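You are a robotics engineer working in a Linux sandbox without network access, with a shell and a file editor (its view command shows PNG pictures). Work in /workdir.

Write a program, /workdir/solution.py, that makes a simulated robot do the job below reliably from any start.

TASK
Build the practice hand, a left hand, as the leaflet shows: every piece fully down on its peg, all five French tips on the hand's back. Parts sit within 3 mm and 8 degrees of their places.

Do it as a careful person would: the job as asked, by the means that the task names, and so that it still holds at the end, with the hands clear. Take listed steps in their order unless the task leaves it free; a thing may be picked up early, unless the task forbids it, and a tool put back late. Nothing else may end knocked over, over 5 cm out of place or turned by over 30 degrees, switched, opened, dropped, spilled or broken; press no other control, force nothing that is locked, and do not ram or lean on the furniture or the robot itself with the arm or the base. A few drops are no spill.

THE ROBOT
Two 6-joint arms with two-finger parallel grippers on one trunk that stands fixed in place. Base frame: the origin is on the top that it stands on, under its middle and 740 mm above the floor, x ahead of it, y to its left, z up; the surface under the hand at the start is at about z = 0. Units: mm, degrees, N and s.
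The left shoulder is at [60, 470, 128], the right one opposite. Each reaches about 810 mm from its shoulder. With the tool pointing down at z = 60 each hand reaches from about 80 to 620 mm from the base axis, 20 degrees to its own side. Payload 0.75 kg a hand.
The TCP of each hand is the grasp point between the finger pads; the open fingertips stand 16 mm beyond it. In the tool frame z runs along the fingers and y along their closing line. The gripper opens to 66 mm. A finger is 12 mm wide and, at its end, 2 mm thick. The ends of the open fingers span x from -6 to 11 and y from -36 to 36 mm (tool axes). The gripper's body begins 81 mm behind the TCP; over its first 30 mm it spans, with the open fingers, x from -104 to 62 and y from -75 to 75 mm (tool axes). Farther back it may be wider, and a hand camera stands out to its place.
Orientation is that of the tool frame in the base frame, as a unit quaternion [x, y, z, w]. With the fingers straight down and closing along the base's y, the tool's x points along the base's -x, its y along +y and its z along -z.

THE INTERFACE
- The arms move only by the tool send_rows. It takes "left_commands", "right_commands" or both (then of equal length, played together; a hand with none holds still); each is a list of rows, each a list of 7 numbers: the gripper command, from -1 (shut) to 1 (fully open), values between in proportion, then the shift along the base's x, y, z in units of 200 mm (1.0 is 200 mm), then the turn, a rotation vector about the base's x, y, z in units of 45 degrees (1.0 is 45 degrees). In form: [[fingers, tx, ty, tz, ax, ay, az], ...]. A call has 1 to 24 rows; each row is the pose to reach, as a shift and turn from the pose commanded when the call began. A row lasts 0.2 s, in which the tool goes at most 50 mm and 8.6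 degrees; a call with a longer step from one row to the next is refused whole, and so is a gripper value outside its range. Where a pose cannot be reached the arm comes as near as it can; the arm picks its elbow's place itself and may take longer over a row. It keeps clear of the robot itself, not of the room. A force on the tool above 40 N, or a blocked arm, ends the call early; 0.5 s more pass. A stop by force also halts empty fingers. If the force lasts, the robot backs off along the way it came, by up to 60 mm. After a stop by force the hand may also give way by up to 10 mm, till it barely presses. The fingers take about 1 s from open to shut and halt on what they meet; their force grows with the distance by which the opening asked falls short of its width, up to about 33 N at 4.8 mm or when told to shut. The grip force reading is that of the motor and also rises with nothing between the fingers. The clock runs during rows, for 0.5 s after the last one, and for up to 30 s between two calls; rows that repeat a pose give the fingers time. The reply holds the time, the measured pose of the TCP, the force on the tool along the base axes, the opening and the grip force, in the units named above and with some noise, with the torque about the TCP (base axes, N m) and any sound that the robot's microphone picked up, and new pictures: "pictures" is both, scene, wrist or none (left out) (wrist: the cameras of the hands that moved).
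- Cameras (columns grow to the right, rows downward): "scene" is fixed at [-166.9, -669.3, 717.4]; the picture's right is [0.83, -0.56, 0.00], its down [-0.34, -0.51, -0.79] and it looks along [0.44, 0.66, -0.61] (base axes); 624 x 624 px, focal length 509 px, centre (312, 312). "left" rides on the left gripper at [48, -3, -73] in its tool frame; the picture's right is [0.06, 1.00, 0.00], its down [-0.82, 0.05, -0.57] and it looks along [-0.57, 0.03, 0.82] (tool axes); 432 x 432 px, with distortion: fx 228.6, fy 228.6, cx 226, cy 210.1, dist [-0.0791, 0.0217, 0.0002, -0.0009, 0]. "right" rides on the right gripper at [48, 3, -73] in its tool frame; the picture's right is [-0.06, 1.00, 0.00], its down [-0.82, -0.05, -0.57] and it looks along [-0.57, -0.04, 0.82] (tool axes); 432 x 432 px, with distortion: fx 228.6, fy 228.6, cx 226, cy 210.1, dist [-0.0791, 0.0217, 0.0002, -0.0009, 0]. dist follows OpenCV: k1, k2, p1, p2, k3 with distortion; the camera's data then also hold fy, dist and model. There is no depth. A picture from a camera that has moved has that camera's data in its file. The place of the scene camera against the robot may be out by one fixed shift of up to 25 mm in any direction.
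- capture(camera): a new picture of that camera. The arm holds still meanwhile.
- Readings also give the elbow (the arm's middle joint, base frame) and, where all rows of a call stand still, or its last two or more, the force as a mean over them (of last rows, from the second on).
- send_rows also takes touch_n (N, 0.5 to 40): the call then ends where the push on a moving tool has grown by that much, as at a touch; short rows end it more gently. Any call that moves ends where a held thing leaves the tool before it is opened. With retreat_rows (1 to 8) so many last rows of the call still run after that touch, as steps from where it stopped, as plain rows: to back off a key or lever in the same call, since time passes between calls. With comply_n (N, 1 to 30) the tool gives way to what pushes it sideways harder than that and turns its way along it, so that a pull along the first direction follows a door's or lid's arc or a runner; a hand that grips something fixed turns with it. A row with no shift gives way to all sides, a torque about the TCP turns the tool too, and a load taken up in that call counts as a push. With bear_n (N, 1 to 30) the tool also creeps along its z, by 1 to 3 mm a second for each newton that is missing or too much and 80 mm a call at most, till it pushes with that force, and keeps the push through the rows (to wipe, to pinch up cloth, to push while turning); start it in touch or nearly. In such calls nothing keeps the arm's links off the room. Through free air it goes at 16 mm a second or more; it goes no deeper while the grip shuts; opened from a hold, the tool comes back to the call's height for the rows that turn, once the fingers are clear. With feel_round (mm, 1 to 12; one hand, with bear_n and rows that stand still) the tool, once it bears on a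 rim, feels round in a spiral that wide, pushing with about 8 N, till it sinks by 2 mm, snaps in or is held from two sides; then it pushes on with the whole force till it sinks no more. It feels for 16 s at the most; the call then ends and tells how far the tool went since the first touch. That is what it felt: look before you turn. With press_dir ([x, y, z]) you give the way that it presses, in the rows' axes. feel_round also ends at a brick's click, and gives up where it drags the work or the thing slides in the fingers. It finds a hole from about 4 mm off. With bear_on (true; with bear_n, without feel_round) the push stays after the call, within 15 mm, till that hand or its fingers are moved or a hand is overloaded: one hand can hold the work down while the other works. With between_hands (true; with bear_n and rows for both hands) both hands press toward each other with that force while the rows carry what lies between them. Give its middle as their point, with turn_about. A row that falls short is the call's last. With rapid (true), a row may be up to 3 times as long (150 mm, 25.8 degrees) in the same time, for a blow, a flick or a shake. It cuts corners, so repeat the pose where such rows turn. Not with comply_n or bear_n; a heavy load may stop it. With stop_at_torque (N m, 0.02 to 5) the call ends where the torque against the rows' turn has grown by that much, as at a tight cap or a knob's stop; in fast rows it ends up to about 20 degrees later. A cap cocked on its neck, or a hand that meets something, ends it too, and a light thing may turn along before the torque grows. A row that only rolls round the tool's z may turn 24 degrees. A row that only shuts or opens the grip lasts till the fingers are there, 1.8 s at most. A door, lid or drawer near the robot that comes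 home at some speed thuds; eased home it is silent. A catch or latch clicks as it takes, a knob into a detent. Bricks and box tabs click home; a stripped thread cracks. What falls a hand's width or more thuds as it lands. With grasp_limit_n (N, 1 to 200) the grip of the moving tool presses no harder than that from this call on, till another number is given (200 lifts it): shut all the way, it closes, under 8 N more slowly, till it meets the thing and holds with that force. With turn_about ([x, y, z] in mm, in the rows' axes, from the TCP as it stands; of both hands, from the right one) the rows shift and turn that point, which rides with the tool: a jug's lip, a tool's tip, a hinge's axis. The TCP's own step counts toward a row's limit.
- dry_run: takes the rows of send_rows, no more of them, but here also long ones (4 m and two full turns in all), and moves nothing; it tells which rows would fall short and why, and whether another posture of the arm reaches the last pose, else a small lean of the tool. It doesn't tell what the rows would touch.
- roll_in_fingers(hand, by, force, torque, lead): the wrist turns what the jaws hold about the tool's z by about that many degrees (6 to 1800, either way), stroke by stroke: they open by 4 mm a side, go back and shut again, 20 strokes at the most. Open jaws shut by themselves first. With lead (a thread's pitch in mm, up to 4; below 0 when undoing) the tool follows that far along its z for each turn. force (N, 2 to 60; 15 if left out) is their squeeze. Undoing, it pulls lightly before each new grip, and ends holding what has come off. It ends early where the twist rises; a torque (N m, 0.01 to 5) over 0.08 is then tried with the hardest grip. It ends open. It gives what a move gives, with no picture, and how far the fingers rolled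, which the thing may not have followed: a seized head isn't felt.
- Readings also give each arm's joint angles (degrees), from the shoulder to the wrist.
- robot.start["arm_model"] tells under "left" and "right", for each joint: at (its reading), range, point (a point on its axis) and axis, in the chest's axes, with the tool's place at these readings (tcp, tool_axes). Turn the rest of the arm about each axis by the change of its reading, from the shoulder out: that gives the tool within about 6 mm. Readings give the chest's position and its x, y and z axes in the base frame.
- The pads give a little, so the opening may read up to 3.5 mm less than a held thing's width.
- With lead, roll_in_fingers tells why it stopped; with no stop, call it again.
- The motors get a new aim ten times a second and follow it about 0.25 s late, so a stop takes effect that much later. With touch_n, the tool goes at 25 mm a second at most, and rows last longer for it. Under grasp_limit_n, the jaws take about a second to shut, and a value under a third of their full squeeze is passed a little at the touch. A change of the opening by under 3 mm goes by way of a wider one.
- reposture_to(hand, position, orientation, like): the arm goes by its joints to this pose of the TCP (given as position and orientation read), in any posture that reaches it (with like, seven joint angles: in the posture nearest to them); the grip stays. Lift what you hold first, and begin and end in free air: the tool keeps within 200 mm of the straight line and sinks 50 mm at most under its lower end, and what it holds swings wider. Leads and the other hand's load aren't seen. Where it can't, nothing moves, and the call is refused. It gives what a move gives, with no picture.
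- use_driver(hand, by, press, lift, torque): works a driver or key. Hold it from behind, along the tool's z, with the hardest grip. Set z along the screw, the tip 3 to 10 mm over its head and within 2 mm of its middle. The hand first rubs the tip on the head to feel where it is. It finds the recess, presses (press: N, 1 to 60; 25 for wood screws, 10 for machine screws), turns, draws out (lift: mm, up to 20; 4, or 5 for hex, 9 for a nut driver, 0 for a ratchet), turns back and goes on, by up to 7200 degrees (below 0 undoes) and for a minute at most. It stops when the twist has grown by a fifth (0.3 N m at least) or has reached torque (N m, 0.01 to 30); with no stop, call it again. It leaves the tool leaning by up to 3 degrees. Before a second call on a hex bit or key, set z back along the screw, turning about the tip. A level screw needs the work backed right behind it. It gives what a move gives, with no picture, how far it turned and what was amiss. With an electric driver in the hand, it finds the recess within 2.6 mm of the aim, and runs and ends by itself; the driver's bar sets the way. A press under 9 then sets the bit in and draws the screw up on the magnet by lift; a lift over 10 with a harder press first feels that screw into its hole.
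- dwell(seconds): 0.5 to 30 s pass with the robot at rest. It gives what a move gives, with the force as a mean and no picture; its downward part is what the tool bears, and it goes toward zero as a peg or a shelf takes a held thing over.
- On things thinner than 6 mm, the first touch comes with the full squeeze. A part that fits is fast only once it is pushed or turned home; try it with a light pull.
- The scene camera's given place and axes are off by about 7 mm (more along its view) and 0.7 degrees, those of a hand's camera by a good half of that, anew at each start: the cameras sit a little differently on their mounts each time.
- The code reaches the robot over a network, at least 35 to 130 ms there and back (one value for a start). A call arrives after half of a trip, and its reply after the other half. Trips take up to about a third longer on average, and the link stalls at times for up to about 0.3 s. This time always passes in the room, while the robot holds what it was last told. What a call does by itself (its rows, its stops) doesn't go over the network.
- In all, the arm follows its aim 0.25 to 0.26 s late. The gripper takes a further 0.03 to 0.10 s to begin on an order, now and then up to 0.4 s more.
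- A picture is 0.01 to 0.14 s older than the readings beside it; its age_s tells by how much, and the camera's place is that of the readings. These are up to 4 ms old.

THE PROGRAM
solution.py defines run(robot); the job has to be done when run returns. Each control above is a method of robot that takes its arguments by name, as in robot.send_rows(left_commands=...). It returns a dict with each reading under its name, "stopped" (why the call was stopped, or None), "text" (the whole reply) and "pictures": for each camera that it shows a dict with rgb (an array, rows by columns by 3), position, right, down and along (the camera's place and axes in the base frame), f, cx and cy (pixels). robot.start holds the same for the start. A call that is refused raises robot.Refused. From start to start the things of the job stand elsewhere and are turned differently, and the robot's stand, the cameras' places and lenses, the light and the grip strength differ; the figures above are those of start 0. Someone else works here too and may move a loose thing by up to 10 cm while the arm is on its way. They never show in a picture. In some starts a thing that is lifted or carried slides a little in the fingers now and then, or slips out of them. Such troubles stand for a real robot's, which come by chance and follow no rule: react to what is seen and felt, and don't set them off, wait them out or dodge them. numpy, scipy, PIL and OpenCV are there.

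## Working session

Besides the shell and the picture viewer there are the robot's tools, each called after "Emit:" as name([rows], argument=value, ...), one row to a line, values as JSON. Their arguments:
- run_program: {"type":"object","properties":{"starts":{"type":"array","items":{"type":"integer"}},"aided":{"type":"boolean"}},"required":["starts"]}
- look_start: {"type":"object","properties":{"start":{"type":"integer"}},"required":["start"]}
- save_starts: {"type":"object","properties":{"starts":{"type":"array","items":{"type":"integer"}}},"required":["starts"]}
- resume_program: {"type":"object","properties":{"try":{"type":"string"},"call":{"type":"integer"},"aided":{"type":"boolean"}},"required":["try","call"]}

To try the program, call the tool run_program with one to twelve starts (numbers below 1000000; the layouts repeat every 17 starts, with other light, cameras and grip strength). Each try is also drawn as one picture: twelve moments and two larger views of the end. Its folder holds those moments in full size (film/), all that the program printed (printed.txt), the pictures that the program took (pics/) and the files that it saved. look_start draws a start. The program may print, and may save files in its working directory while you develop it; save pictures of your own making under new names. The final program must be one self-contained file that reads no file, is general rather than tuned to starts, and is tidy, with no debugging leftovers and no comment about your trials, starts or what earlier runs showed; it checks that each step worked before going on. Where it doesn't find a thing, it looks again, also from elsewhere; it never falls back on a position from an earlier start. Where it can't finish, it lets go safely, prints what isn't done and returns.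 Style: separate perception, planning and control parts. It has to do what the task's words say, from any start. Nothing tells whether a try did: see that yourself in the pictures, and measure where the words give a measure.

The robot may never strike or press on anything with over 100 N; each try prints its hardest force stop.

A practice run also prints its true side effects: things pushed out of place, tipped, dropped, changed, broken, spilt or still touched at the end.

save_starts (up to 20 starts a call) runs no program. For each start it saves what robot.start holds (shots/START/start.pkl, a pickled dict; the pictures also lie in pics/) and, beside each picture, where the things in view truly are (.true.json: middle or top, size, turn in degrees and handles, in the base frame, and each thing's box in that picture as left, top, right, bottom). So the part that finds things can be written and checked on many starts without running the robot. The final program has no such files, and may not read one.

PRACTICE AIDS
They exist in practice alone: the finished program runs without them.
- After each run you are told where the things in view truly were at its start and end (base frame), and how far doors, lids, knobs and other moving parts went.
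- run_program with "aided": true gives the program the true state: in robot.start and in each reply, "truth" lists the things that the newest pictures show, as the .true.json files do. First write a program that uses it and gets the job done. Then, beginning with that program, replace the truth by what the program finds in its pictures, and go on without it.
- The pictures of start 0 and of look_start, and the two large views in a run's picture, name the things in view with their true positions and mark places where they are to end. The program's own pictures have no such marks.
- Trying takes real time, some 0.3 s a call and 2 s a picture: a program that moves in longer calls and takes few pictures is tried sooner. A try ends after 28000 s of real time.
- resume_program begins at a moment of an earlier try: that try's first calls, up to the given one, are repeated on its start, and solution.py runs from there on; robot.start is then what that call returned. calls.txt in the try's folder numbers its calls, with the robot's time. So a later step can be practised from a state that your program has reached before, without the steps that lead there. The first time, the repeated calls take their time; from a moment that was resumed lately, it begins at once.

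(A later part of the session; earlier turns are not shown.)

Emit:
run_program(starts=[17,34,3,7,8,9,10,11,12,13,16,2], aided=true)

```text
start 17: the program ran to its end; ended at 1826 s after 1011 calls; force stops 0; side effects: none; picture: runs/024_start17/film.png
truly, at the start (base frame, mm): wrist piece middle [278.0, -154.0, 37.0], turned 104.0 degrees; gold cuff middle [110.0, -168.0, 12.0], turned 102.0 degrees; palm piece middle [438.0, -290.0, 14.0], turned -91.0 degrees; long finger joint middle [133.0, 217.0, 30.0], turned -114.0 degrees; short finger joint middle [103.0, 144.0, 22.0], turned -138.0 degrees; fingertip middle [129.0, 0.0, 22.0], turned -22.0 degrees; long finger joint middle [277.0, 123.0, 30.0], turned 0.0 degrees; short finger joint middle [77.0, 274.0, 22.0], turned -171.0 degrees; fingertip middle [136.0, -73.0, 22.0], turned -47.0 degrees; long finger joint middle [204.0, 371.0, 24.0], turned -155.0 degrees; short finger joint middle [64.0, 118.0, 22.0], turned 24.0 degrees; fingertip middle [251.0, 392.0, 16.0], turned 44.0 degrees; long finger joint middle [298.0, 344.0, 9.0], turned -1.0 degrees; fingertip middle [188.0, -46.0, 22.0], turned 23.0 degrees; thumb joint middle [176.0, 21.0, 26.0], turned -127.0 degrees; thumb tip middle [131.0, -286.0, 24.0], turned 97.0 degrees
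truly, at the end (base frame, mm): wrist piece middle [275.0, -10.0, 55.0], turned 91.0 degrees; gold cuff middle [275.0, -11.0, 30.0], turned 90.0 degrees; palm piece middle [275.0, -20.0, 118.0], turned -87.0 degrees; long finger joint middle [274.0, 4.0, 175.0], turned 92.0 degrees; short finger joint middle [274.0, 5.0, 204.0], turned -88.0 degrees; fingertip middle [277.0, -52.0, 223.0], turned -89.0 degrees; long finger joint middle [273.0, 29.0, 165.0], turned -87.0 degrees; short finger joint middle [273.0, 34.0, 193.0], turned 94.0 degrees; fingertip middle [272.0, 38.0, 213.0], turned -86.0 degrees; long finger joint middle [276.0, -21.0, 179.0], turned -88.0 degrees; short finger joint middle [277.0, -49.0, 203.0], turned 92.0 degrees; fingertip middle [274.0, 6.0, 224.0], turned -88.0 degrees; long finger joint middle [277.0, -46.0, 174.0], turned 93.0 degrees; short finger joint middle [276.0, -21.0, 208.0], turned 92.0 degrees; fingertip middle [276.0, -22.0, 228.0], turned -89.0 degrees; thumb joint middle [278.0, -73.0, 130.0], turned 93.0 degrees
The practice hand is built.
cpu 185

start 34: the program ran to its end; ended at 904 s after 393 calls; force stops 0; side effects: none; picture: runs/024_start34/film.png
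truly, at the start (base frame, mm): wrist piece middle [278.0, -154.0, 37.0], turned 104.0 degrees; gold cuff middle [110.0, -168.0, 12.0], turned 102.0 degrees; palm piece middle [438.0, -290.0, 14.0], turned -91.0 degrees; long finger joint middle [133.0, 217.0, 30.0], turned -114.0 degrees; short finger joint middle [103.0, 144.0, 22.0], turned -138.0 degrees; fingertip middle [129.0, 0.0, 22.0], turned -22.0 degrees; long finger joint middle [277.0, 123.0, 30.0], turned 0.0 degrees; short finger joint middle [77.0, 274.0, 22.0], turned -171.0 degrees; fingertip middle [136.0, -73.0, 22.0], turned -47.0 degrees; long finger joint middle [204.0, 371.0, 24.0], turned -155.0 degrees; short finger joint middle [64.0, 118.0, 22.0], turned 24.0 degrees; fingertip middle [251.0, 392.0, 16.0], turned 44.0 degrees; long finger joint middle [298.0, 344.0, 9.0], turned -1.0 degrees; short finger joint middle [36.0, 170.0, 16.0], turned -162.0 degrees; fingertip middle [188.0, -46.0, 22.0], turned 23.0 degrees; thumb joint middle [176.0, 21.0, 26.0], turned -127.0 degrees
truly, at the end (base frame, mm): wrist piece middle [275.0, -10.0, 55.0], turned 90.0 degrees; gold cuff middle [275.0, -10.0, 30.0], turned 90.0 degrees; palm piece middle [209.0, -351.0, 18.0], turned -21.0 degrees; long finger joint middle [133.0, 217.0, 30.0], turned -114.0 degrees; short finger joint middle [103.0, 144.0, 22.0], turned -138.0 degrees; fingertip middle [129.0, 0.0, 22.0], turned -22.0 degrees; long finger joint middle [277.0, 123.0, 30.0], turned 0.0 degrees; short finger joint middle [77.0, 274.0, 22.0], turned -171.0 degrees; fingertip middle [136.0, -73.0, 22.0], turned -47.0 degrees; long finger joint middle [204.0, 371.0, 24.0], turned -155.0 degrees; short finger joint middle [64.0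, 118.0, 22.0], turned 24.0 degrees; fingertip middle [251.0, 392.0, 16.0], turned 44.0 degrees; long finger joint middle [298.0, 344.0, 9.0], turned -1.0 degrees; short finger joint middle [36.0, 170.0, 16.0], turned -162.0 degrees; fingertip middle [188.0, -46.0, 22.0], turned 23.0 degrees; thumb joint middle [176.0, 21.0, 26.0], turned -127.0 degrees
palm: the right arm was stopped: stopped in row 10 (right hand): the held thing left the tool; the commanded pose is now the measured one
palm: the right arm was stopped: stopped in row 9 (right hand): the held thing left the tool; the commanded pose is now the measured one
palm: the right arm fell short
Not done: the palm is not on; the thumb joint is not on; the little finger's long joint is not on; the ring finger's long joint is not on; the middle finger's long joint is not on; the index finger's long joint is not on; the little finger's short joint is not on; the ring finger's short joint is not on; the middle finger's short joint is not on; the index finger's short joint is not on; the thumb tip is not on; the little fingertip is not on; the ring fingertip is not on; the middle fingertip is not on; the index fingertip is not on
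cpu 144

start 3: the program ran to its end; ended at 1889 s after 997 calls; force stops 0; side effects: none; picture: runs/024_start3/film.png
truly, at the start (base frame, mm): wrist piece middle [235.0, -145.0, 37.0], turned -90.0 degrees; gold cuff middle [155.0, -314.0, 12.0], turned -177.0 degrees; palm piece middle [294.0, -247.0, 56.0], turned 57.0 degrees; long finger joint middle [115.0, 189.0, 30.0], turned -40.0 degrees; short finger joint middle [174.0, 74.0, 22.0], turned 142.0 degrees; fingertip middle [242.0, 412.0, 16.0], turned 17.0 degrees; long finger joint middle [364.0, 84.0, 30.0], turned 14.0 degrees; short finger joint middle [87.0, -72.0, 22.0], turned -75.0 degrees; fingertip middle [34.0, 181.0, 8.0], turned -95.0 degrees; long finger joint middle [194.0, 208.0, 30.0], turned -107.0 degrees; short finger joint middle [31.0, 255.0, 8.0], turned 99.0 degrees; fingertip middle [247.0, 336.0, 8.0], turned -176.0 degrees; long finger joint middle [278.0, 231.0, 30.0], turned -90.0 degrees; short finger joint middle [171.0, -225.0, 22.0], turned -137.0 degrees; fingertip middle [95.0, 14.0, 22.0], turned 36.0 degrees; thumb joint middle [197.0, 134.0, 26.0], turned -49.0 degrees
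truly, at the end (base frame, mm): wrist piece middle [275.0, -10.0, 55.0], turned -90.0 degrees; gold cuff middle [275.0, -9.0, 30.0], turned -93.0 degrees; palm piece middle [275.0, -20.0, 118.0], turned -89.0 degrees; long finger joint middle [275.0, 4.0, 175.0], turned 91.0 degrees; short finger joint middle [275.0, 5.0, 204.0], turned -89.0 degrees; fingertip middle [274.0, 7.0, 224.0], turned -89.0 degrees; long finger joint middle [275.0, 29.0, 165.0], turned 91.0 degrees; short finger joint middle [275.0, 34.0, 193.0], turned -88.0 degrees; fingertip middle [275.0, -22.0, 228.0], turned -91.0 degrees; long finger joint middle [275.0, -21.0, 179.0], turned 89.0 degrees; short finger joint middle [276.0, -49.0, 203.0], turned -89.0 degrees; fingertip middle [275.0, -52.0, 223.0], turned -90.0 degrees; long finger joint middle [276.0, -46.0, 174.0], turned 91.0 degrees; short finger joint middle [275.0, -22.0, 208.0], turned -91.0 degrees; fingertip middle [274.0, 38.0, 213.0], turned -89.0 degrees; thumb joint middle [276.0, -74.0, 130.0], turned -89.0 degrees
index fingertip: the left arm finds no way
index fingertip: the left arm finds no way
index fingertip: the left arm finds no way
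index fingertip: the left arm finds no way
index fingertip: the left arm finds no way
index fingertip: the left arm finds no way
index fingertip: the left arm finds no way
The practice hand is built.
cpu 202

start 7: the program ran to its end; ended at 2100 s after 1244 calls; force stops 0; side effects: none; picture: runs/024_start7/film.png
truly, at the start (base frame, mm): wrist piece middle [300.0, -135.0, 37.0], turned -133.0 degrees; gold cuff middle [181.0, -314.0, 12.0], turned 169.0 degrees; palm piece middle [329.0, -276.0, 56.0], turned -15.0 degrees; long finger joint middle [163.0, 19.0, 30.0], turned 77.0 degrees; short finger joint middle [277.0, 143.0, 22.0], turned -57.0 degrees; fingertip middle [136.0, 186.0, 22.0], turned -72.0 degrees; long finger joint middle [250.0, 238.0, 30.0], turned -35.0 degrees; short finger joint middle [142.0, 349.0, 8.0], turned 8.0 degrees; fingertip middle [102.0, 248.0, 22.0], turned -109.0 degrees; long finger joint middle [461.0, 329.0, 24.0], turned 89.0 degrees; short finger joint middle [261.0, 394.0, 16.0], turned 124.0 degrees; fingertip middle [87.0, -47.0, 22.0], turned -9.0 degrees; long finger joint middle [230.0, -187.0, 30.0], turned -162.0 degrees; fingertip middle [20.0, 201.0, 7.0], turned 124.0 degrees; thumb joint middle [186.0, 117.0, 26.0], turned 157.0 degrees; thumb tip middle [173.0, -161.0, 24.0], turned 49.0 degrees
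truly, at the end (base frame, mm): wrist piece middle [275.0, -10.0, 55.0], turned -90.0 degrees; gold cuff middle [275.0, -12.0, 30.0], turned -91.0 degrees; palm piece middle [275.0, -20.0, 118.0], turned -90.0 degrees; long finger joint middle [276.0, -46.0, 174.0], turned 91.0 degrees; short finger joint middle [275.0, 35.0, 193.0], turned -90.0 degrees; fingertip middle [275.0, 6.0, 224.0], turned -89.0 degrees; long finger joint middle [275.0, -21.0, 180.0], turned 91.0 degrees; short finger joint middle [276.0, -49.0, 203.0], turned 91.0 degrees; fingertip middle [275.0, -22.0, 228.0], turned -92.0 degrees; long finger joint middle [275.0, 29.0, 165.0], turned -90.0 degrees; short finger joint middle [275.0, 5.0, 204.0], turned -89.0 degrees; fingertip middle [274.0, 38.0, 213.0], turned -91.0 degrees; long finger joint middle [275.0, 3.0, 175.0], turned -90.0 degrees; short finger joint middle [275.0, -21.0, 208.0], turned -90.0 degrees; fingertip middle [275.0, -51.0, 223.0], turned -90.0 degrees; thumb joint middle [276.0, -73.0, 130.0], turned -90.0 degrees
ring finger's short joint: the short joint does not go on
index finger's short joint: the short joint is no longer there
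index fingertip: the left arm finds no way
The practice hand is built.
cpu 211

start 8: the program ran to its end; ended at 1712 s after 991 calls; force stops 0; side effects: none; picture: runs/024_start8/film.png
truly, at the start (base frame, mm): wrist piece middle [267.0, -31.0, 37.0], turned -67.0 degrees; gold cuff middle [377.0, -112.0, 12.0], turned -47.0 degrees; palm piece middle [409.0, -187.0, 56.0], turned 180.0 degrees; long finger joint middle [381.0, 246.0, 30.0], turned 32.0 degrees; short finger joint middle [176.0, 367.0, 22.0], turned 179.0 degrees; fingertip middle [320.0, 282.0, 22.0], turned -62.0 degrees; long finger joint middle [400.0, 360.0, 30.0], turned -100.0 degrees; short finger joint middle [191.0, 246.0, 22.0], turned -141.0 degrees; fingertip middle [468.0, 360.0, 22.0], turned 19.0 degrees; long finger joint middle [84.0, 323.0, 24.0], turned 116.0 degrees; short finger joint middle [205.0, -53.0, 22.0], turned 35.0 degrees; fingertip middle [496.0, 304.0, 8.0], turned 78.0 degrees; long finger joint middle [309.0, 153.0, 30.0], turned -117.0 degrees; short finger joint middle [209.0, 338.0, 22.0], turned 27.0 degrees; fingertip middle [138.0, 182.0, 8.0], turned -90.0 degrees; thumb joint middle [204.0, 141.0, 26.0], turned 98.0 degrees
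truly, at the end (base frame, mm): wrist piece middle [375.0, 40.0, 55.0], turned -90.0 degrees; gold cuff middle [375.0, 42.0, 30.0], turned 90.0 degrees; palm piece middle [375.0, 30.0, 118.0], turned -90.0 degrees; long finger joint middle [375.0, 29.0, 179.0], turned 93.0 degrees; short finger joint middle [375.0, 1.0, 203.0], turned -91.0 degrees; fingertip middle [375.0, 56.0, 224.0], turned -88.0 degrees; long finger joint middle [375.0, 79.0, 165.0], turned -90.0 degrees; short finger joint middle [375.0, 55.0, 204.0], turned 90.0 degrees; fingertip middle [374.0, 89.0, 213.0], turned -91.0 degrees; long finger joint middle [375.0, 5.0, 174.0], turned -92.0 degrees; short finger joint middle [375.0, 85.0, 193.0], turned 90.0 degrees; fingertip middle [375.0, -1.0, 223.0], turned -89.0 degrees; long finger joint middle [375.0, 54.0, 175.0], turned -91.0 degrees; short finger joint middle [375.0, 28.0, 208.0], turned 93.0 degrees; fingertip middle [375.0, 28.0, 228.0], turned -89.0 degrees; thumb joint middle [375.0, -23.0, 130.0], turned -90.0 degrees
The practice hand is built.
cpu 154

start 9: the program ran to its end; ended at 1814 s after 962 calls; force stops 0; side effects: none; picture: runs/024_start9/film.png
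truly, at the start (base frame, mm): wrist piece middle [308.0, -123.0, 37.0], turned 78.0 degrees; gold cuff middle [130.0, -157.0, 12.0], turned -25.0 degrees; palm piece middle [353.0, -247.0, 56.0], turned 103.0 degrees; long finger joint middle [345.0, 347.0, 9.0], turned 11.0 degrees; short finger joint middle [269.0, 228.0, 22.0], turned -23.0 degrees; fingertip middle [296.0, 131.0, 22.0], turned 131.0 degrees; long finger joint middle [250.0, 184.0, 30.0], turned -87.0 degrees; short finger joint middle [119.0, 364.0, 16.0], turned 69.0 degrees; fingertip middle [197.0, 145.0, 22.0], turned 113.0 degrees; long finger joint middle [397.0, -123.0, 30.0], turned 51.0 degrees; short finger joint middle [468.0, 319.0, 16.0], turned 139.0 degrees; fingertip middle [301.0, 84.0, 22.0], turned -174.0 degrees; long finger joint middle [153.0, 161.0, 30.0], turned -170.0 degrees; short finger joint middle [416.0, 229.0, 22.0], turned -114.0 degrees; fingertip middle [151.0, -28.0, 22.0], turned 171.0 degrees; thumb joint middle [226.0, -122.0, 26.0], turned -64.0 degrees
truly, at the end (base frame, mm): wrist piece middle [325.0, -10.0, 55.0], turned 91.0 degrees; gold cuff middle [327.0, -9.0, 30.0], turned -91.0 degrees; palm piece middle [325.0, -20.0, 118.0], turned -88.0 degrees; long finger joint middle [345.0, 347.0, 9.0], turned 11.0 degrees; short finger joint middle [269.0, 228.0, 22.0], turned -23.0 degrees; fingertip middle [323.0, 38.0, 213.0], turned -87.0 degrees; long finger joint middle [325.0, -21.0, 179.0], turned 93.0 degrees; short finger joint middle [326.0, -22.0, 208.0], turned 93.0 degrees; fingertip middle [161.0, 70.0, 22.0], turned 88.0 degrees; long finger joint middle [323.0, 29.0, 165.0], turned -88.0 degrees; short finger joint middle [325.0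, 5.0, 204.0], turned 90.0 degrees; fingertip middle [324.0, 7.0, 224.0], turned -92.0 degrees; long finger joint middle [325.0, 4.0, 175.0], turned -89.0 degrees; short finger joint middle [323.0, 35.0, 193.0], turned -88.0 degrees; fingertip middle [325.0, -22.0, 228.0], turned -87.0 degrees; thumb joint middle [328.0, -74.0, 130.0], turned -88.0 degrees
palm: the palm is no longer there
index finger's long joint: the left arm finds no way
index finger's long joint: the left arm finds no way
index finger's long joint: the left arm finds no way
index finger's long joint: the left arm finds no way
index finger's long joint: the left arm finds no way
index finger's long joint: the left arm finds no way
index finger's long joint: the left arm finds no way
index finger's long joint: the left arm finds no way
index finger's long joint: the left arm finds no way
index finger's long joint: the left arm finds no way
index finger's long joint: the left arm finds no way
index finger's long joint: the left arm finds no way
index finger's long joint: the left arm finds no way
index finger's long joint: the left arm finds no way
index finger's long joint: the left arm finds no way
index finger's long joint: the left arm finds no way
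index finger's long joint: the left arm finds no way
index finger's long joint: the left arm finds no way
index finger's long joint: the left arm finds no way
index finger's long joint: the left arm finds no way
index finger's long joint: the left arm finds no way
index finger's long joint: the left arm finds no way
index finger's long joint: the left arm finds no way
index finger's long joint: the left arm finds no way
Not done: the index finger's long joint is not on; the index finger's short joint is not on; the index fingertip is not on
cpu 263

start 10: the program ran to its end; ended at 1704 s after 935 calls; force stops 0; side effects: none; picture: runs/024_start10/film.png
truly, at the start (base frame, mm): wrist piece middle [220.0, -237.0, 37.0], turned -1.0 degrees; gold cuff middle [49.0, -137.0, 11.0], turned 172.0 degrees; palm piece middle [317.0, -258.0, 56.0], turned -132.0 degrees; long finger joint middle [191.0, 264.0, 30.0], turned 47.0 degrees; short finger joint middle [138.0, 243.0, 22.0], turned -169.0 degrees; fingertip middle [-2.0, 252.0, 16.0], turned -55.0 degrees; long finger joint middle [188.0, 61.0, 30.0], turned 47.0 degrees; short finger joint middle [141.0, 68.0, 22.0], turned 103.0 degrees; fingertip middle [94.0, 6.0, 22.0], turned -26.0 degrees; long finger joint middle [220.0, 345.0, 9.0], turned 12.0 degrees; short finger joint middle [85.0, -48.0, 22.0], turned 7.0 degrees; fingertip middle [257.0, 172.0, 22.0], turned 152.0 degrees; long finger joint middle [269.0, 218.0, 30.0], turned -6.0 degrees; short finger joint middle [216.0, 223.0, 22.0], turned -165.0 degrees; fingertip middle [322.0, 405.0, 16.0], turned -9.0 degrees; thumb joint middle [158.0, -195.0, 26.0], turned -147.0 degrees
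truly, at the end (base frame, mm): wrist piece middle [275.0, -10.0, 55.0], turned 91.0 degrees; gold cuff middle [275.0, -10.0, 30.0], turned 89.0 degrees; palm piece middle [275.0, -20.0, 118.0], turned -87.0 degrees; long finger joint middle [276.0, -21.0, 179.0], turned -87.0 degrees; short finger joint middle [277.0, -49.0, 203.0], turned -87.0 degrees; fingertip middle [273.0, 38.0, 213.0], turned -89.0 degrees; long finger joint middle [273.0, 29.0, 165.0], turned 93.0 degrees; short finger joint middle [276.0, -21.0, 208.0], turned 92.0 degrees; fingertip middle [276.0, -22.0, 228.0], turned -91.0 degrees; long finger joint middle [277.0, -46.0, 174.0], turned -87.0 degrees; short finger joint middle [274.0, 5.0, 204.0], turned 93.0 degrees; fingertip middle [274.0, 7.0, 224.0], turned -89.0 degrees; long finger joint middle [274.0, 4.0, 175.0], turned 93.0 degrees; short finger joint middle [273.0, 34.0, 193.0], turned 92.0 degrees; fingertip middle [277.0, -52.0, 223.0], turned -88.0 degrees; thumb joint middle [278.0, -74.0, 130.0], turned -87.0 degrees
The practice hand is built.
cpu 184

start 11: the program ran to its end; ended at 1795 s after 974 calls; force stops 0; side effects: none; picture: runs/024_start11/film.png
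truly, at the start (base frame, mm): wrist piece middle [255.0, -78.0, 37.0], turned -28.0 degrees; gold cuff middle [48.0, -117.0, 10.0], turned -143.0 degrees; palm piece middle [352.0, -241.0, 56.0], turned -143.0 degrees; long finger joint middle [190.0, 251.0, 30.0], turned -109.0 degrees; short finger joint middle [248.0, 274.0, 22.0], turned 76.0 degrees; fingertip middle [180.0, 196.0, 22.0], turned -12.0 degrees; long finger joint middle [343.0, 131.0, 30.0], turned 12.0 degrees; short finger joint middle [189.0, 92.0, 22.0], turned -138.0 degrees; fingertip middle [102.0, -51.0, 22.0], turned 34.0 degrees; long finger joint middle [275.0, 353.0, 30.0], turned -46.0 degrees; short finger joint middle [99.0, 166.0, 22.0], turned 119.0 degrees; fingertip middle [62.0, 161.0, 22.0], turned -82.0 degrees; long finger joint middle [351.0, 394.0, 9.0], turned -1.0 degrees; short finger joint middle [275.0, 165.0, 22.0], turned 38.0 degrees; fingertip middle [221.0, 360.0, 22.0], turned 6.0 degrees; thumb joint middle [171.0, -180.0, 26.0], turned -16.0 degrees
truly, at the end (base frame, mm): wrist piece middle [275.0, 40.0, 55.0], turned -90.0 degrees; gold cuff middle [276.0, 41.0, 30.0], turned 86.0 degrees; palm piece middle [276.0, 30.0, 118.0], turned -89.0 degrees; long finger joint middle [275.0, 53.0, 175.0], turned -90.0 degrees; short finger joint middle [275.0, 28.0, 208.0], turned 90.0 degrees; fingertip middle [275.0, 28.0, 228.0], turned -89.0 degrees; long finger joint middle [274.0, 79.0, 165.0], turned -89.0 degrees; short finger joint middle [275.0, 55.0, 204.0], turned -91.0 degrees; fingertip middle [275.0, 56.0, 224.0], turned -91.0 degrees; long finger joint middle [276.0, 29.0, 180.0], turned -89.0 degrees; short finger joint middle [277.0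, 1.0, 203.0], turned 90.0 degrees; fingertip middle [276.0, -2.0, 223.0], turned -92.0 degrees; long finger joint middle [276.0, 4.0, 174.0], turned -90.0 degrees; short finger joint middle [274.0, 84.0, 193.0], turned -90.0 degrees; fingertip middle [273.0, 88.0, 213.0], turned -91.0 degrees; thumb joint middle [277.0, -23.0, 130.0], turned 90.0 degrees
index fingertip: the jaws did not get round the fingertip
The practice hand is built.
cpu 215

start 12: the program ran to its end; ended at 3 s after 2 calls; force stops 0; side effects: none; picture: runs/024_start12/film.png
truly, at the start (base frame, mm): wrist piece middle [269.0, -142.0, 37.0], turned -113.0 degrees; gold cuff middle [36.0, -237.0, 9.0], turned -69.0 degrees; palm piece middle [342.0, -287.0, 56.0], turned -123.0 degrees; long finger joint middle [389.0, 317.0, 24.0], turned 164.0 degrees; short finger joint middle [145.0, 348.0, 16.0], turned -12.0 degrees; fingertip middle [133.0, 58.0, 22.0], turned -180.0 degrees; long finger joint middle [190.0, 100.0, 30.0], turned -161.0 degrees; short finger joint middle [187.0, -120.0, 22.0], turned 75.0 degrees; fingertip middle [429.0, 261.0, 16.0], turned 160.0 degrees; long finger joint middle [359.0, 85.0, 30.0], turned 0.0 degrees; short finger joint middle [291.0, 353.0, 16.0], turned 130.0 degrees; fingertip middle [134.0, -73.0, 22.0], turned -128.0 degrees; long finger joint middle [370.0, 387.0, 24.0], turned -165.0 degrees; short finger joint middle [69.0, 212.0, 22.0], turned -57.0 degrees; fingertip middle [176.0, 186.0, 22.0], turned 34.0 degrees; thumb joint middle [183.0, -59.0, 26.0], turned -140.0 degrees
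truly, at the end (base frame, mm): wrist piece middle [269.0, -142.0, 37.0], turned -113.0 degrees; gold cuff middle [36.0, -237.0, 9.0], turned -69.0 degrees; palm piece middle [342.0, -287.0, 56.0], turned -123.0 degrees; long finger joint middle [389.0, 317.0, 24.0], turned 164.0 degrees; short finger joint middle [145.0, 348.0, 16.0], turned -12.0 degrees; fingertip middle [133.0, 58.0, 22.0], turned -180.0 degrees; long finger joint middle [190.0, 100.0, 30.0], turned -161.0 degrees; short finger joint middle [187.0, -120.0, 22.0], turned 75.0 degrees; fingertip middle [429.0, 261.0, 16.0], turned 160.0 degrees; long finger joint middle [359.0, 85.0, 30.0], turned 0.0 degrees; short finger joint middle [291.0, 353.0, 16.0], turned 130.0 degrees; fingertip middle [134.0, -73.0, 22.0], turned -128.0 degrees; long finger joint middle [370.0, 387.0, 24.0], turned -165.0 degrees; short finger joint middle [69.0, 212.0, 22.0], turned -57.0 degrees; fingertip middle [176.0, 186.0, 22.0], turned 34.0 degrees; thumb joint middle [183.0, -59.0, 26.0], turned -140.0 degrees
ended by Trouble
Not done: the whole hand
cpu 235

start 13: the program ran to its end; ended at 1707 s after 956 calls; force stops 0; side effects: none; picture: runs/024_start13/film.png
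truly, at the start (base frame, mm): wrist piece middle [305.0, -124.0, 37.0], turned 95.0 degrees; gold cuff middle [171.0, -262.0, 12.0], turned 68.0 degrees; palm piece middle [405.0, -294.0, 56.0], turned 105.0 degrees; long finger joint middle [226.0, 213.0, 30.0], turned -134.0 degrees; short finger joint middle [270.0, 365.0, 16.0], turned -151.0 degrees; fingertip middle [384.0, 148.0, 22.0], turned -114.0 degrees; long finger joint middle [457.0, 270.0, 30.0], turned 40.0 degrees; short finger joint middle [408.0, 81.0, 22.0], turned -118.0 degrees; fingertip middle [92.0, 311.0, 16.0], turned -153.0 degrees; long finger joint middle [203.0, 269.0, 30.0], turned -138.0 degrees; short finger joint middle [236.0, 4.0, 22.0], turned -78.0 degrees; fingertip middle [217.0, -123.0, 22.0], turned 155.0 degrees; long finger joint middle [199.0, 95.0, 30.0], turned -109.0 degrees; short finger joint middle [193.0, 51.0, 22.0], turned -170.0 degrees; fingertip middle [481.0, 370.0, 16.0], turned -80.0 degrees; thumb joint middle [131.0, 122.0, 11.0], turned -90.0 degrees
truly, at the end (base frame, mm): wrist piece middle [375.0, -10.0, 55.0], turned 91.0 degrees; gold cuff middle [377.0, -9.0, 30.0], turned -90.0 degrees; palm piece middle [375.0, -20.0, 118.0], turned -87.0 degrees; long finger joint middle [376.0, -21.0, 179.0], turned 93.0 degrees; short finger joint middle [377.0, -49.0, 203.0], turned -90.0 degrees; fingertip middle [374.0, 6.0, 224.0], turned -87.0 degrees; long finger joint middle [373.0, 29.0, 165.0], turned -87.0 degrees; short finger joint middle [374.0, 5.0, 204.0], turned -87.0 degrees; fingertip middle [377.0, -52.0, 223.0], turned -90.0 degrees; long finger joint middle [377.0, -46.0, 174.0], turned 90.0 degrees; short finger joint middle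 [376.0, -22.0, 208.0], turned -87.0 degrees; fingertip middle [373.0, 38.0, 213.0], turned -87.0 degrees; long finger joint middle [374.0, 3.0, 175.0], turned -89.0 degrees; short finger joint middle [373.0, 34.0, 193.0], turned 93.0 degrees; fingertip middle [375.0, -22.0, 228.0], turned -87.0 degrees; thumb joint middle [378.0, -74.0, 130.0], turned -87.0 degrees
middle fingertip: the left arm fell short
middle fingertip: the left arm fell short
The practice hand is built.
cpu 173

start 16: the program ran to its end; ended at 1545 s after 853 calls; force stops 0; side effects: none; picture: runs/024_start16/film.png
truly, at the start (base frame, mm): wrist piece middle [291.0, -137.0, 37.0], turned -11.0 degrees; gold cuff middle [153.0, -246.0, 11.0], turned -138.0 degrees; palm piece middle [420.0, -215.0, 56.0], turned -90.0 degrees; long finger joint middle [174.0, 192.0, 30.0], turned -79.0 degrees; short finger joint middle [202.0, 20.0, 22.0], turned 142.0 degrees; fingertip middle [351.0, 397.0, 16.0], turned -148.0 degrees; long finger joint middle [310.0, 214.0, 30.0], turned -89.0 degrees; short finger joint middle [370.0, 156.0, 22.0], turned -135.0 degrees; fingertip middle [280.0, 284.0, 22.0], turned -123.0 degrees; long finger joint middle [389.0, 267.0, 30.0], turned -132.0 degrees; short finger joint middle [348.0, 301.0, 22.0], turned -59.0 degrees; fingertip middle [259.0, 55.0, 22.0], turned -178.0 degrees; long finger joint middle [413.0, 178.0, 30.0], turned 88.0 degrees; short finger joint middle [310.0, -217.0, 22.0], turned -12.0 degrees; fingertip middle [378.0, -211.0, 22.0], turned -175.0 degrees; thumb joint middle [163.0, -130.0, 26.0], turned 175.0 degrees
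truly, at the end (base frame, mm): wrist piece middle [375.0, -10.0, 55.0], turned 91.0 degrees; gold cuff middle [375.0, -9.0, 30.0], turned 90.0 degrees; palm piece middle [375.0, -20.0, 118.0], turned -87.0 degrees; long finger joint middle [373.0, 29.0, 165.0], turned 93.0 degrees; short finger joint middle [377.0, -49.0, 203.0], turned 92.0 degrees; fingertip middle [375.0, -22.0, 228.0], turned -89.0 degrees; long finger joint middle [376.0, -21.0, 179.0], turned 91.0 degrees; short finger joint middle [373.0, 34.0, 193.0], turned 92.0 degrees; fingertip middle [377.0, -51.0, 223.0], turned -88.0 degrees; long finger joint middle [376.0, -45.0, 174.0], turned -87.0 degrees; short finger joint middle [375.0, 5.0, 204.0], turned 91.0 degrees; fingertip middle [373.0, 38.0, 213.0], turned -89.0 degrees; long finger joint middle [375.0, 4.0, 175.0], turned -89.0 degrees; short finger joint middle [376.0, -22.0, 208.0], turned -89.0 degrees; fingertip middle [374.0, 6.0, 224.0], turned -88.0 degrees; thumb joint middle [378.0, -73.0, 130.0], turned -88.0 degrees
ring finger's short joint: the short joint is no longer there
The practice hand is built.
cpu 156

start 2: the program ran to its end; ended at 1934 s after 1155 calls; force stops 0; side effects: none; picture: runs/024_start2/film.png
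truly, at the start (base frame, mm): wrist piece middle [335.0, -95.0, 37.0], turned -90.0 degrees; palm piece middle [408.0, -188.0, 56.0], turned -38.0 degrees; long finger joint middle [270.0, 407.0, 24.0], turned 43.0 degrees; short finger joint middle [251.0, 43.0, 22.0], turned -63.0 degrees; fingertip middle [463.0, 235.0, 22.0], turned 82.0 degrees; long finger joint middle [444.0, 182.0, 30.0], turned -159.0 degrees; short finger joint middle [406.0, 352.0, 22.0], turned 158.0 degrees; fingertip middle [177.0, 358.0, 22.0], turned -83.0 degrees; long finger joint middle [199.0, 166.0, 30.0], turned 163.0 degrees; short finger joint middle [454.0, 397.0, 16.0], turned 83.0 degrees; fingertip middle [422.0, 139.0, 22.0], turned -166.0 degrees; long finger joint middle [367.0, 305.0, 30.0], turned 161.0 degrees; short finger joint middle [170.0, 229.0, 22.0], turned 64.0 degrees; fingertip middle [405.0, -73.0, 22.0], turned -180.0 degrees; thumb joint middle [174.0, -111.0, 26.0], turned -175.0 degrees; thumb tip middle [200.0, -169.0, 24.0], turned 111.0 degrees
truly, at the end (base frame, mm): wrist piece middle [375.0, 40.0, 55.0], turned -90.0 degrees; gold cuff middle [376.0, 41.0, 30.0], turned 90.0 degrees; palm piece middle [375.0, 30.0, 118.0], turned -90.0 degrees; long finger joint middle [375.0, 5.0, 174.0], turned 89.0 degrees; short finger joint middle [376.0, 1.0, 203.0], turned -91.0 degrees; fingertip middle [375.0, -1.0, 223.0], turned -93.0 degrees; long finger joint middle [376.0, 54.0, 175.0], turned 90.0 degrees; short finger joint middle [375.0, 29.0, 208.0], turned -90.0 degrees; fingertip middle [375.0, 56.0, 224.0], turned -87.0 degrees; long finger joint middle [376.0, 79.0, 165.0], turned 90.0 degrees; short finger joint middle [376.0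, 56.0, 204.0], turned 91.0 degrees; fingertip middle [376.0, 89.0, 213.0], turned -90.0 degrees; long finger joint middle [375.0, 29.0, 179.0], turned -90.0 degrees; short finger joint middle [376.0, 85.0, 193.0], turned 90.0 degrees; fingertip middle [375.0, 28.0, 228.0], turned -90.0 degrees; thumb joint middle [375.0, -23.0, 130.0], turned -90.0 degrees
index finger's long joint: the long joint does not go on
little fingertip: the left arm finds no way
The practice hand is built.
cpu 187
```

```bash
cd /workdir && ls src && wc -l src/*.py && python dev/summ.py -b '024*' | head -150
```

```text
a_geometry.py
b_models.py
c_tracing.py
d_belief.py
e_world.py
f_finding.py
g_space.py
h_looks.py
i_grasps.py
k_control.py
m_moves.py
n_scout.py
p_job.py
   145 src/a_geometry.py
   169 src/b_models.py
   181 src/c_tracing.py
   202 src/d_belief.py
   116 src/e_world.py
   320 src/f_finding.py
   209 src/g_space.py
    47 src/h_looks.py
   219 src/i_grasps.py
   189 src/k_control.py
   263 src/m_moves.py
   110 src/n_scout.py
   223 src/p_job.py
  2393 total
024_start10 21 gates 17
  [78] index long long 222 341 9 False left 1.7 False H(0.5,0.4,1.0,-7.7,-0.2,-0.5) D
  [84] index long long 281 247 15 False left 2.6  H(-0.7,-0.0,0.7,-6.5,-2.5,-5.1) D
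  [206]!REVIEW 4 n=17 min 0.66
024_start11 20 gates 22
  [12] cuff cuff  52 -117 9  right 1.2 seat 5g L(0.3,-1.2,0.71)
  [195] index fingertip fingertip  64 162 18  right 0.5 seat !TROUBLE jaws did not get round fingertip [ 65. 159. 30.]
  [209]!REVIEW 4 n=17 min 0.59
024_start12 1 gates 0
  [0]!BUG line 74, in run
024_start13 22 gates 17
  [35] thumb thumb 137 120 11 False left 2.6  H(-0.4,-0.3,-0.2,-10.7,-0.3,12.1) D
  [173] middle fingertip fingertip  95 312 12  left 3.4 seat !short [ 0. 4. 2. 1. -0. 9.] [ 21. -14. 154. 37. 72. -137.] clock: 1386.5 !TROUBLE left arm fell short [133. 323. 70.]
  [174] middle fingertip fingertip  95 312 12  left 3.3 seat !short [ 0. 3. 3. 4. -2. 13.] [ 21. -14. 154. 37. 72. -137.] clock: 1430.7 !TROUBLE left arm fell short [137. 331. 71.]
  [203]!REVIEW 4 n=17 min 0.57
024_start16 19 gates 17
  [100] ring short short 200 21 19  left 1.2 seat !TROUBLE short joint is no longer there [213. 12. 71.]
  [191]!REVIEW 4 n=17 min 0.66
024_start17 21 gates 24
  [96] index long long 168 80 27  right 0.3 seat 5g g g g L(0.0,0.6,0.84)
  [220]!REVIEW 4 n=17 min 0.66
024_start2 22 gates 30
  [18] cuff cuff  290 -230 11  right 2.4 seat g L(0.1,-0.7,0.75) !gone: thumb joint [ 361. -112. 23.] [0. 0.]
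  [31]!NOPLAN palm [ 413. -188. 51.]
  [88] index long long 276 407 21  left 1.6 seat 5g 5g !TROUBLE long joint does not go on [379. 5. 204.] D
  [138] ring short short 460 397 13  left 1.2 seat H(-0.6,0.1,2.4,2.4,0.4,8.8) g g L(-0.5,-1.0,0.87)
  [188] little fingertip fingertip 470 235 19  left 1.9 seat !no way [ 25. 16. 96. 77. 77. -117.] [ 40. 16. 69. 24. 82. -72.] [5, -6] !TROUBLE left arm finds no way [390. 112. 234.] !STOP  1 (left hand): held thing left tool; commanded pose is now measured one
  [242]!REVIEW 4 n=17 min 0.66
024_start3 29 gates 18
  [199] index fingertip fingertip 251 333 7 False left 3.1  !no way [ 9. -41. 152. 31. 53. -64.] [ -24. -2. 159. 68. 65. -145.] [26, -17] !TROUBLE left arm finds no way [241. 361. 116.]
  [200] index fingertip fingertip 252 332 6 False left 3.1  !no way [ 23. 4. 113. 13. 91. -157.] [ -24. -2. 159. 67. 65. -144.] [57, -16] !TROUBLE left arm finds no way [282. 328. 113.]
  [201] index fingertip fingertip 253 333 7 False left 2.9  !no way [ 9. -40. 152. 31. 52. -64.] [ -24. -2. 160. 69. 65. -145.] [26, -17] !TROUBLE left arm finds no way [241. 359. 113.]
  [202] index fingertip fingertip 251 333 6 False left 3.0  !no way [ 23. 4. 113. 13. 91. -157.] [ -24. -2. 159. 67. 65. -144.] [57, -17] !TROUBLE left arm finds no way [282. 328. 113.]
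  [203] index fingertip fingertip 253 333 6 False left 3.6  !no way [ 9. -41. 152. 31. 52. -63.] [ -24. -2. 160. 68. 65. -145.] [26, -17] !TROUBLE left arm finds no way [240. 359. 113.]
  [204] index fingertip fingertip 253 333 7 False left 2.8  !no way [ 23. 5. 113. 13. 92. -157.] [ -24. -2. 160. 68. 65. -144.] [57, -16] !TROUBLE left arm finds no way [282. 328. 112.]
  [205] index fingertip fingertip 253 333 7 False left 2.9  !no way [ 9. -40. 152. 31. 52. -63.] [ -24. -2. 160. 68. 65. -145.] [28, -17] !TROUBLE left arm finds no way [242. 360. 114.]
  [223]!REVIEW 4 n=17 min 0.68
024_start34 9 gates 2
  [12] cuff cuff  113 -170 10  right 1.0 seat H(0.5,0.2,-0.0,-0.1,0.5,7.6) g L(-0.7,0.4,0.74) L(-0.9,0.4,0.75)
  [30] palm palm  238 -262 21 False right 1.6  H(-0.4,-0.0,1.0,0.5,-14.9,0.8) !STOP  10 (right hand): held thing left tool; commanded pose is now measured one !TROUBLE right arm was stopped:  10 (right hand): held thing left tool; commanded
  [36] palm palm  253 -227 21 False right 1.7  H(-0.7,-0.0,1.2,-0.7,-14.4,-0.3) !STOP  9 (right hand): held thing left tool; commanded pose is now measured one !TROUBLE right arm was stopped:  9 (right hand): held thing left tool; commanded  !short [ 7. 0. -1. -4. 3. 7.] [ 78. -65. 141. -20. 81. 37.] clock: 411.0 !TROUBLE2 right arm fell short
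  [41]!NOPLAN palm [ 212. -347. 18.]
  [42] None thumb tip  135 -286 21  right 0.4  D(-0.1,-2.6,0.8,-1.1,0.1)
  [48]!NOPLAN palm [ 212. -347. 18.]
  [65]!REVIEW 4 n=2 min 0.82
024_start7 24 gates 32
  [36] thumb thumb 190 117 23  right 2.1 seat g g g g L(-0.1,0.6,0.84)
  [108] ring short short 266 394 13  left 0.9 seat 5g 5g !TROUBLE short joint does not go on [278. 6. 233.] D
  [164] index short short 254 199 14 False right 2.2  !TROUBLE short joint is no longer there [225. 181. 49.]
  [236] index fingertip fingertip  26 203 8 False left 3.3  !no way [113. 17. 115. -19. 83. -25.] [ 85. 67. 30. -57. 54. 78.] [24, -100] !TROUBLE left arm finds no way [ 17. 197. 43.] D
  [253]!REVIEW 4 n=17 min 0.66
024_start8 21 gates 21
  [214]!REVIEW 4 n=17 min 0.63
024_start9 42 gates 17
  [26] palm palm  319 -259 20 False right 2.7  !TROUBLE palm is no longer there [ 249. -235. 64.]
  [68] ring long long 151 163 27  left 0.8 seat g L(-0.1,-0.1,0.91) !gone: fingertip [196. 147. 19.] [0.]
  [90] index long long 344 344 9 False left 2.8  !no way [ 18. 21. 88. 7. 100. -162.] [-11. 6. 138. 58. 60. 55.] [57, -8] !TROUBLE left arm finds no way [383. 337. 115.]
  [91] index long long 344 344 9 False left 2.7  !no way [ 11. -26. 144. 22. 38. -44.] [-11. 5. 138. 58. 60. 55.] [43, -8] !TROUBLE left arm finds no way [318. 375. 114.]
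  [92] index long long 344 344 9 False left 2.8  !no way [ 18. 21. 88. 8. 100. -162.] [-11. 6. 138. 58. 60. 55.] [57, -8] !TROUBLE left arm finds no way [383. 337. 115.]
  [93] index long long 344 344 9 False left 2.7  !no way [ 11. -26. 144. 22. 38. -43.] [-11. 5. 138. 58. 60. 55.] [42, -7] !TROUBLE left arm finds no way [319. 374. 114.]
  [94] index long long 344 344 9 False left 2.6  !no way [ 18. 21. 89. 7. 99. -162.] [-11. 6. 138. 58. 60. 55.] [57, -8] !TROUBLE left arm finds no way [382. 336. 114.]
  [95] index long long 344 344 9 False left 2.7  !no way [ 11. -26. 144. 23. 39. -44.] [-11. 5. 138. 58. 60. 55.] [43, -7] !TROUBLE left arm finds no way [318. 374. 114.]
  [96] index long long 343 344 9 False left 2.6  !no way [ 18. 21. 89. 8. 99. -162.] [-11. 6. 138. 58. 60. 55.] [57, -8] !TROUBLE left arm finds no way [382. 336. 114.]
  [97] index long long 344 345 9 False left 2.7  !no way [ 11. -26. 144. 22. 38. -43.] [-11. 6. 138. 58. 60. 54.] [43, -7] !TROUBLE left arm finds no way [318. 374. 114.]
  [98] index long long 344 344 9 False left 2.7  !no way [ 18. 21. 89. 8. 99. -162.] [-11. 6. 138. 58. 60. 55.] [57, -8] !TROUBLE left arm finds no way [382. 336. 114.]
  [99] index long long 344 344 9 False left 2.7  !no way [ 10. -26. 144. 22. 39. -43.] [-11. 6. 138. 58. 60. 55.] [44, -7] !TROUBLE left arm finds no way [318. 375. 115.]
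  [100] index long long 344 344 9 False left 2.6  !no way [ 18. 21. 89. 8. 99. -162.] [-11. 6. 138. 58. 60. 55.] [57, -8] !TROUBLE left arm finds no way [383. 337. 115.]
  [101] index long long 344 344 9 False left 2.7  !no way [ 10. -26. 144. 23. 39. -44.] [-11. 5. 138. 58. 60. 54.] [44, -8] !TROUBLE left arm finds no way [319. 375. 114.]
  [102] index long long 344 344 9 False left 2.7  !no way [ 18. 21. 88. 8. 99. -162.] [-11. 6. 138. 58. 60. 55.] [57, -8] !TROUBLE left arm finds no way [383. 335. 114.]
  [103] index long long 344 344 9 False left 2.7  !no way [ 10. -26. 144. 23. 39. -44.] [-11. 6. 138. 58. 60. 54.] [44, -8] !TROUBLE left arm finds no way [318. 375. 114.]
  [104] index long long 344 344 9 False left 2.6  !no way [ 18. 21. 88. 8. 100. -162.] [-11. 6. 138. 58. 60. 55.] [57, -8] !TROUBLE left arm finds no way [383. 336. 114.]
  [105] index long long 344 344 9 False left 2.7  !no way [ 10. -26. 144. 23. 39. -44.] [-11. 6. 138. 58. 60. 54.] [44, -7] !TROUBLE left arm finds no way [317. 375. 113.]
  [106] index long long 344 344 9 False left 2.6  !no way [ 18. 21. 88. 8. 100. -162.] [-11. 6. 138. 58. 60. 55.] [57, -8] !TROUBLE left arm finds no way [384. 336. 115.]
  [107] index long long 344 344 9 False left 2.7  !no way [ 10. -26. 144. 23. 39. -45.] [-11. 6. 138. 58. 60. 54.] [44, -7] !TROUBLE left arm finds no way [318. 374. 114.]
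  [108] index long long 344 344 9 False left 2.7  !no way [ 18. 22. 88. 7. 100. -161.] [-11. 6. 138. 58. 60. 55.] [57, -8] !TROUBLE left arm finds no way [384. 335. 114.]
  [109] index long long 344 345 9 False left 2.6  !no way [ 10. -26. 143. 22. 39. -44.] [-11. 6. 138. 58. 60. 54.] [45, -7] !TROUBLE left arm finds no way [319. 376. 114.]
  [110] index long long 344 345 9 False left 2.7  !no way [ 18. 21. 88. 7. 100. -162.] [-11. 6. 138. 58. 60. 54.] [57, -8] !TROUBLE left arm finds no way [383. 336. 115.]
  [111] index long long 344 344 9 False left 2.6  !no way [ 11. -26. 144. 22. 38. -43.] [-11. 6. 138. 58. 60. 54.] [43, -7] !TROUBLE left arm finds no way [319. 374. 115.]
  [112] index long long 344 344 9 False left 2.7  !no way [ 18. 21. 89. 8. 100. -162.] [-11. 6. 138. 58. 60. 54.] [57, -8] !TROUBLE left arm finds no way [383. 336. 114.]
  [113] index long long 344 345 9 False left 2.7  !no way [ 10. -26. 144. 22. 38. -43.] [-11. 6. 138. 58. 60. 54.] [44, -7] !TROUBLE left arm finds no way [319. 376. 114.]
  [201]!REVIEW 4 n=14 min 0.67
```

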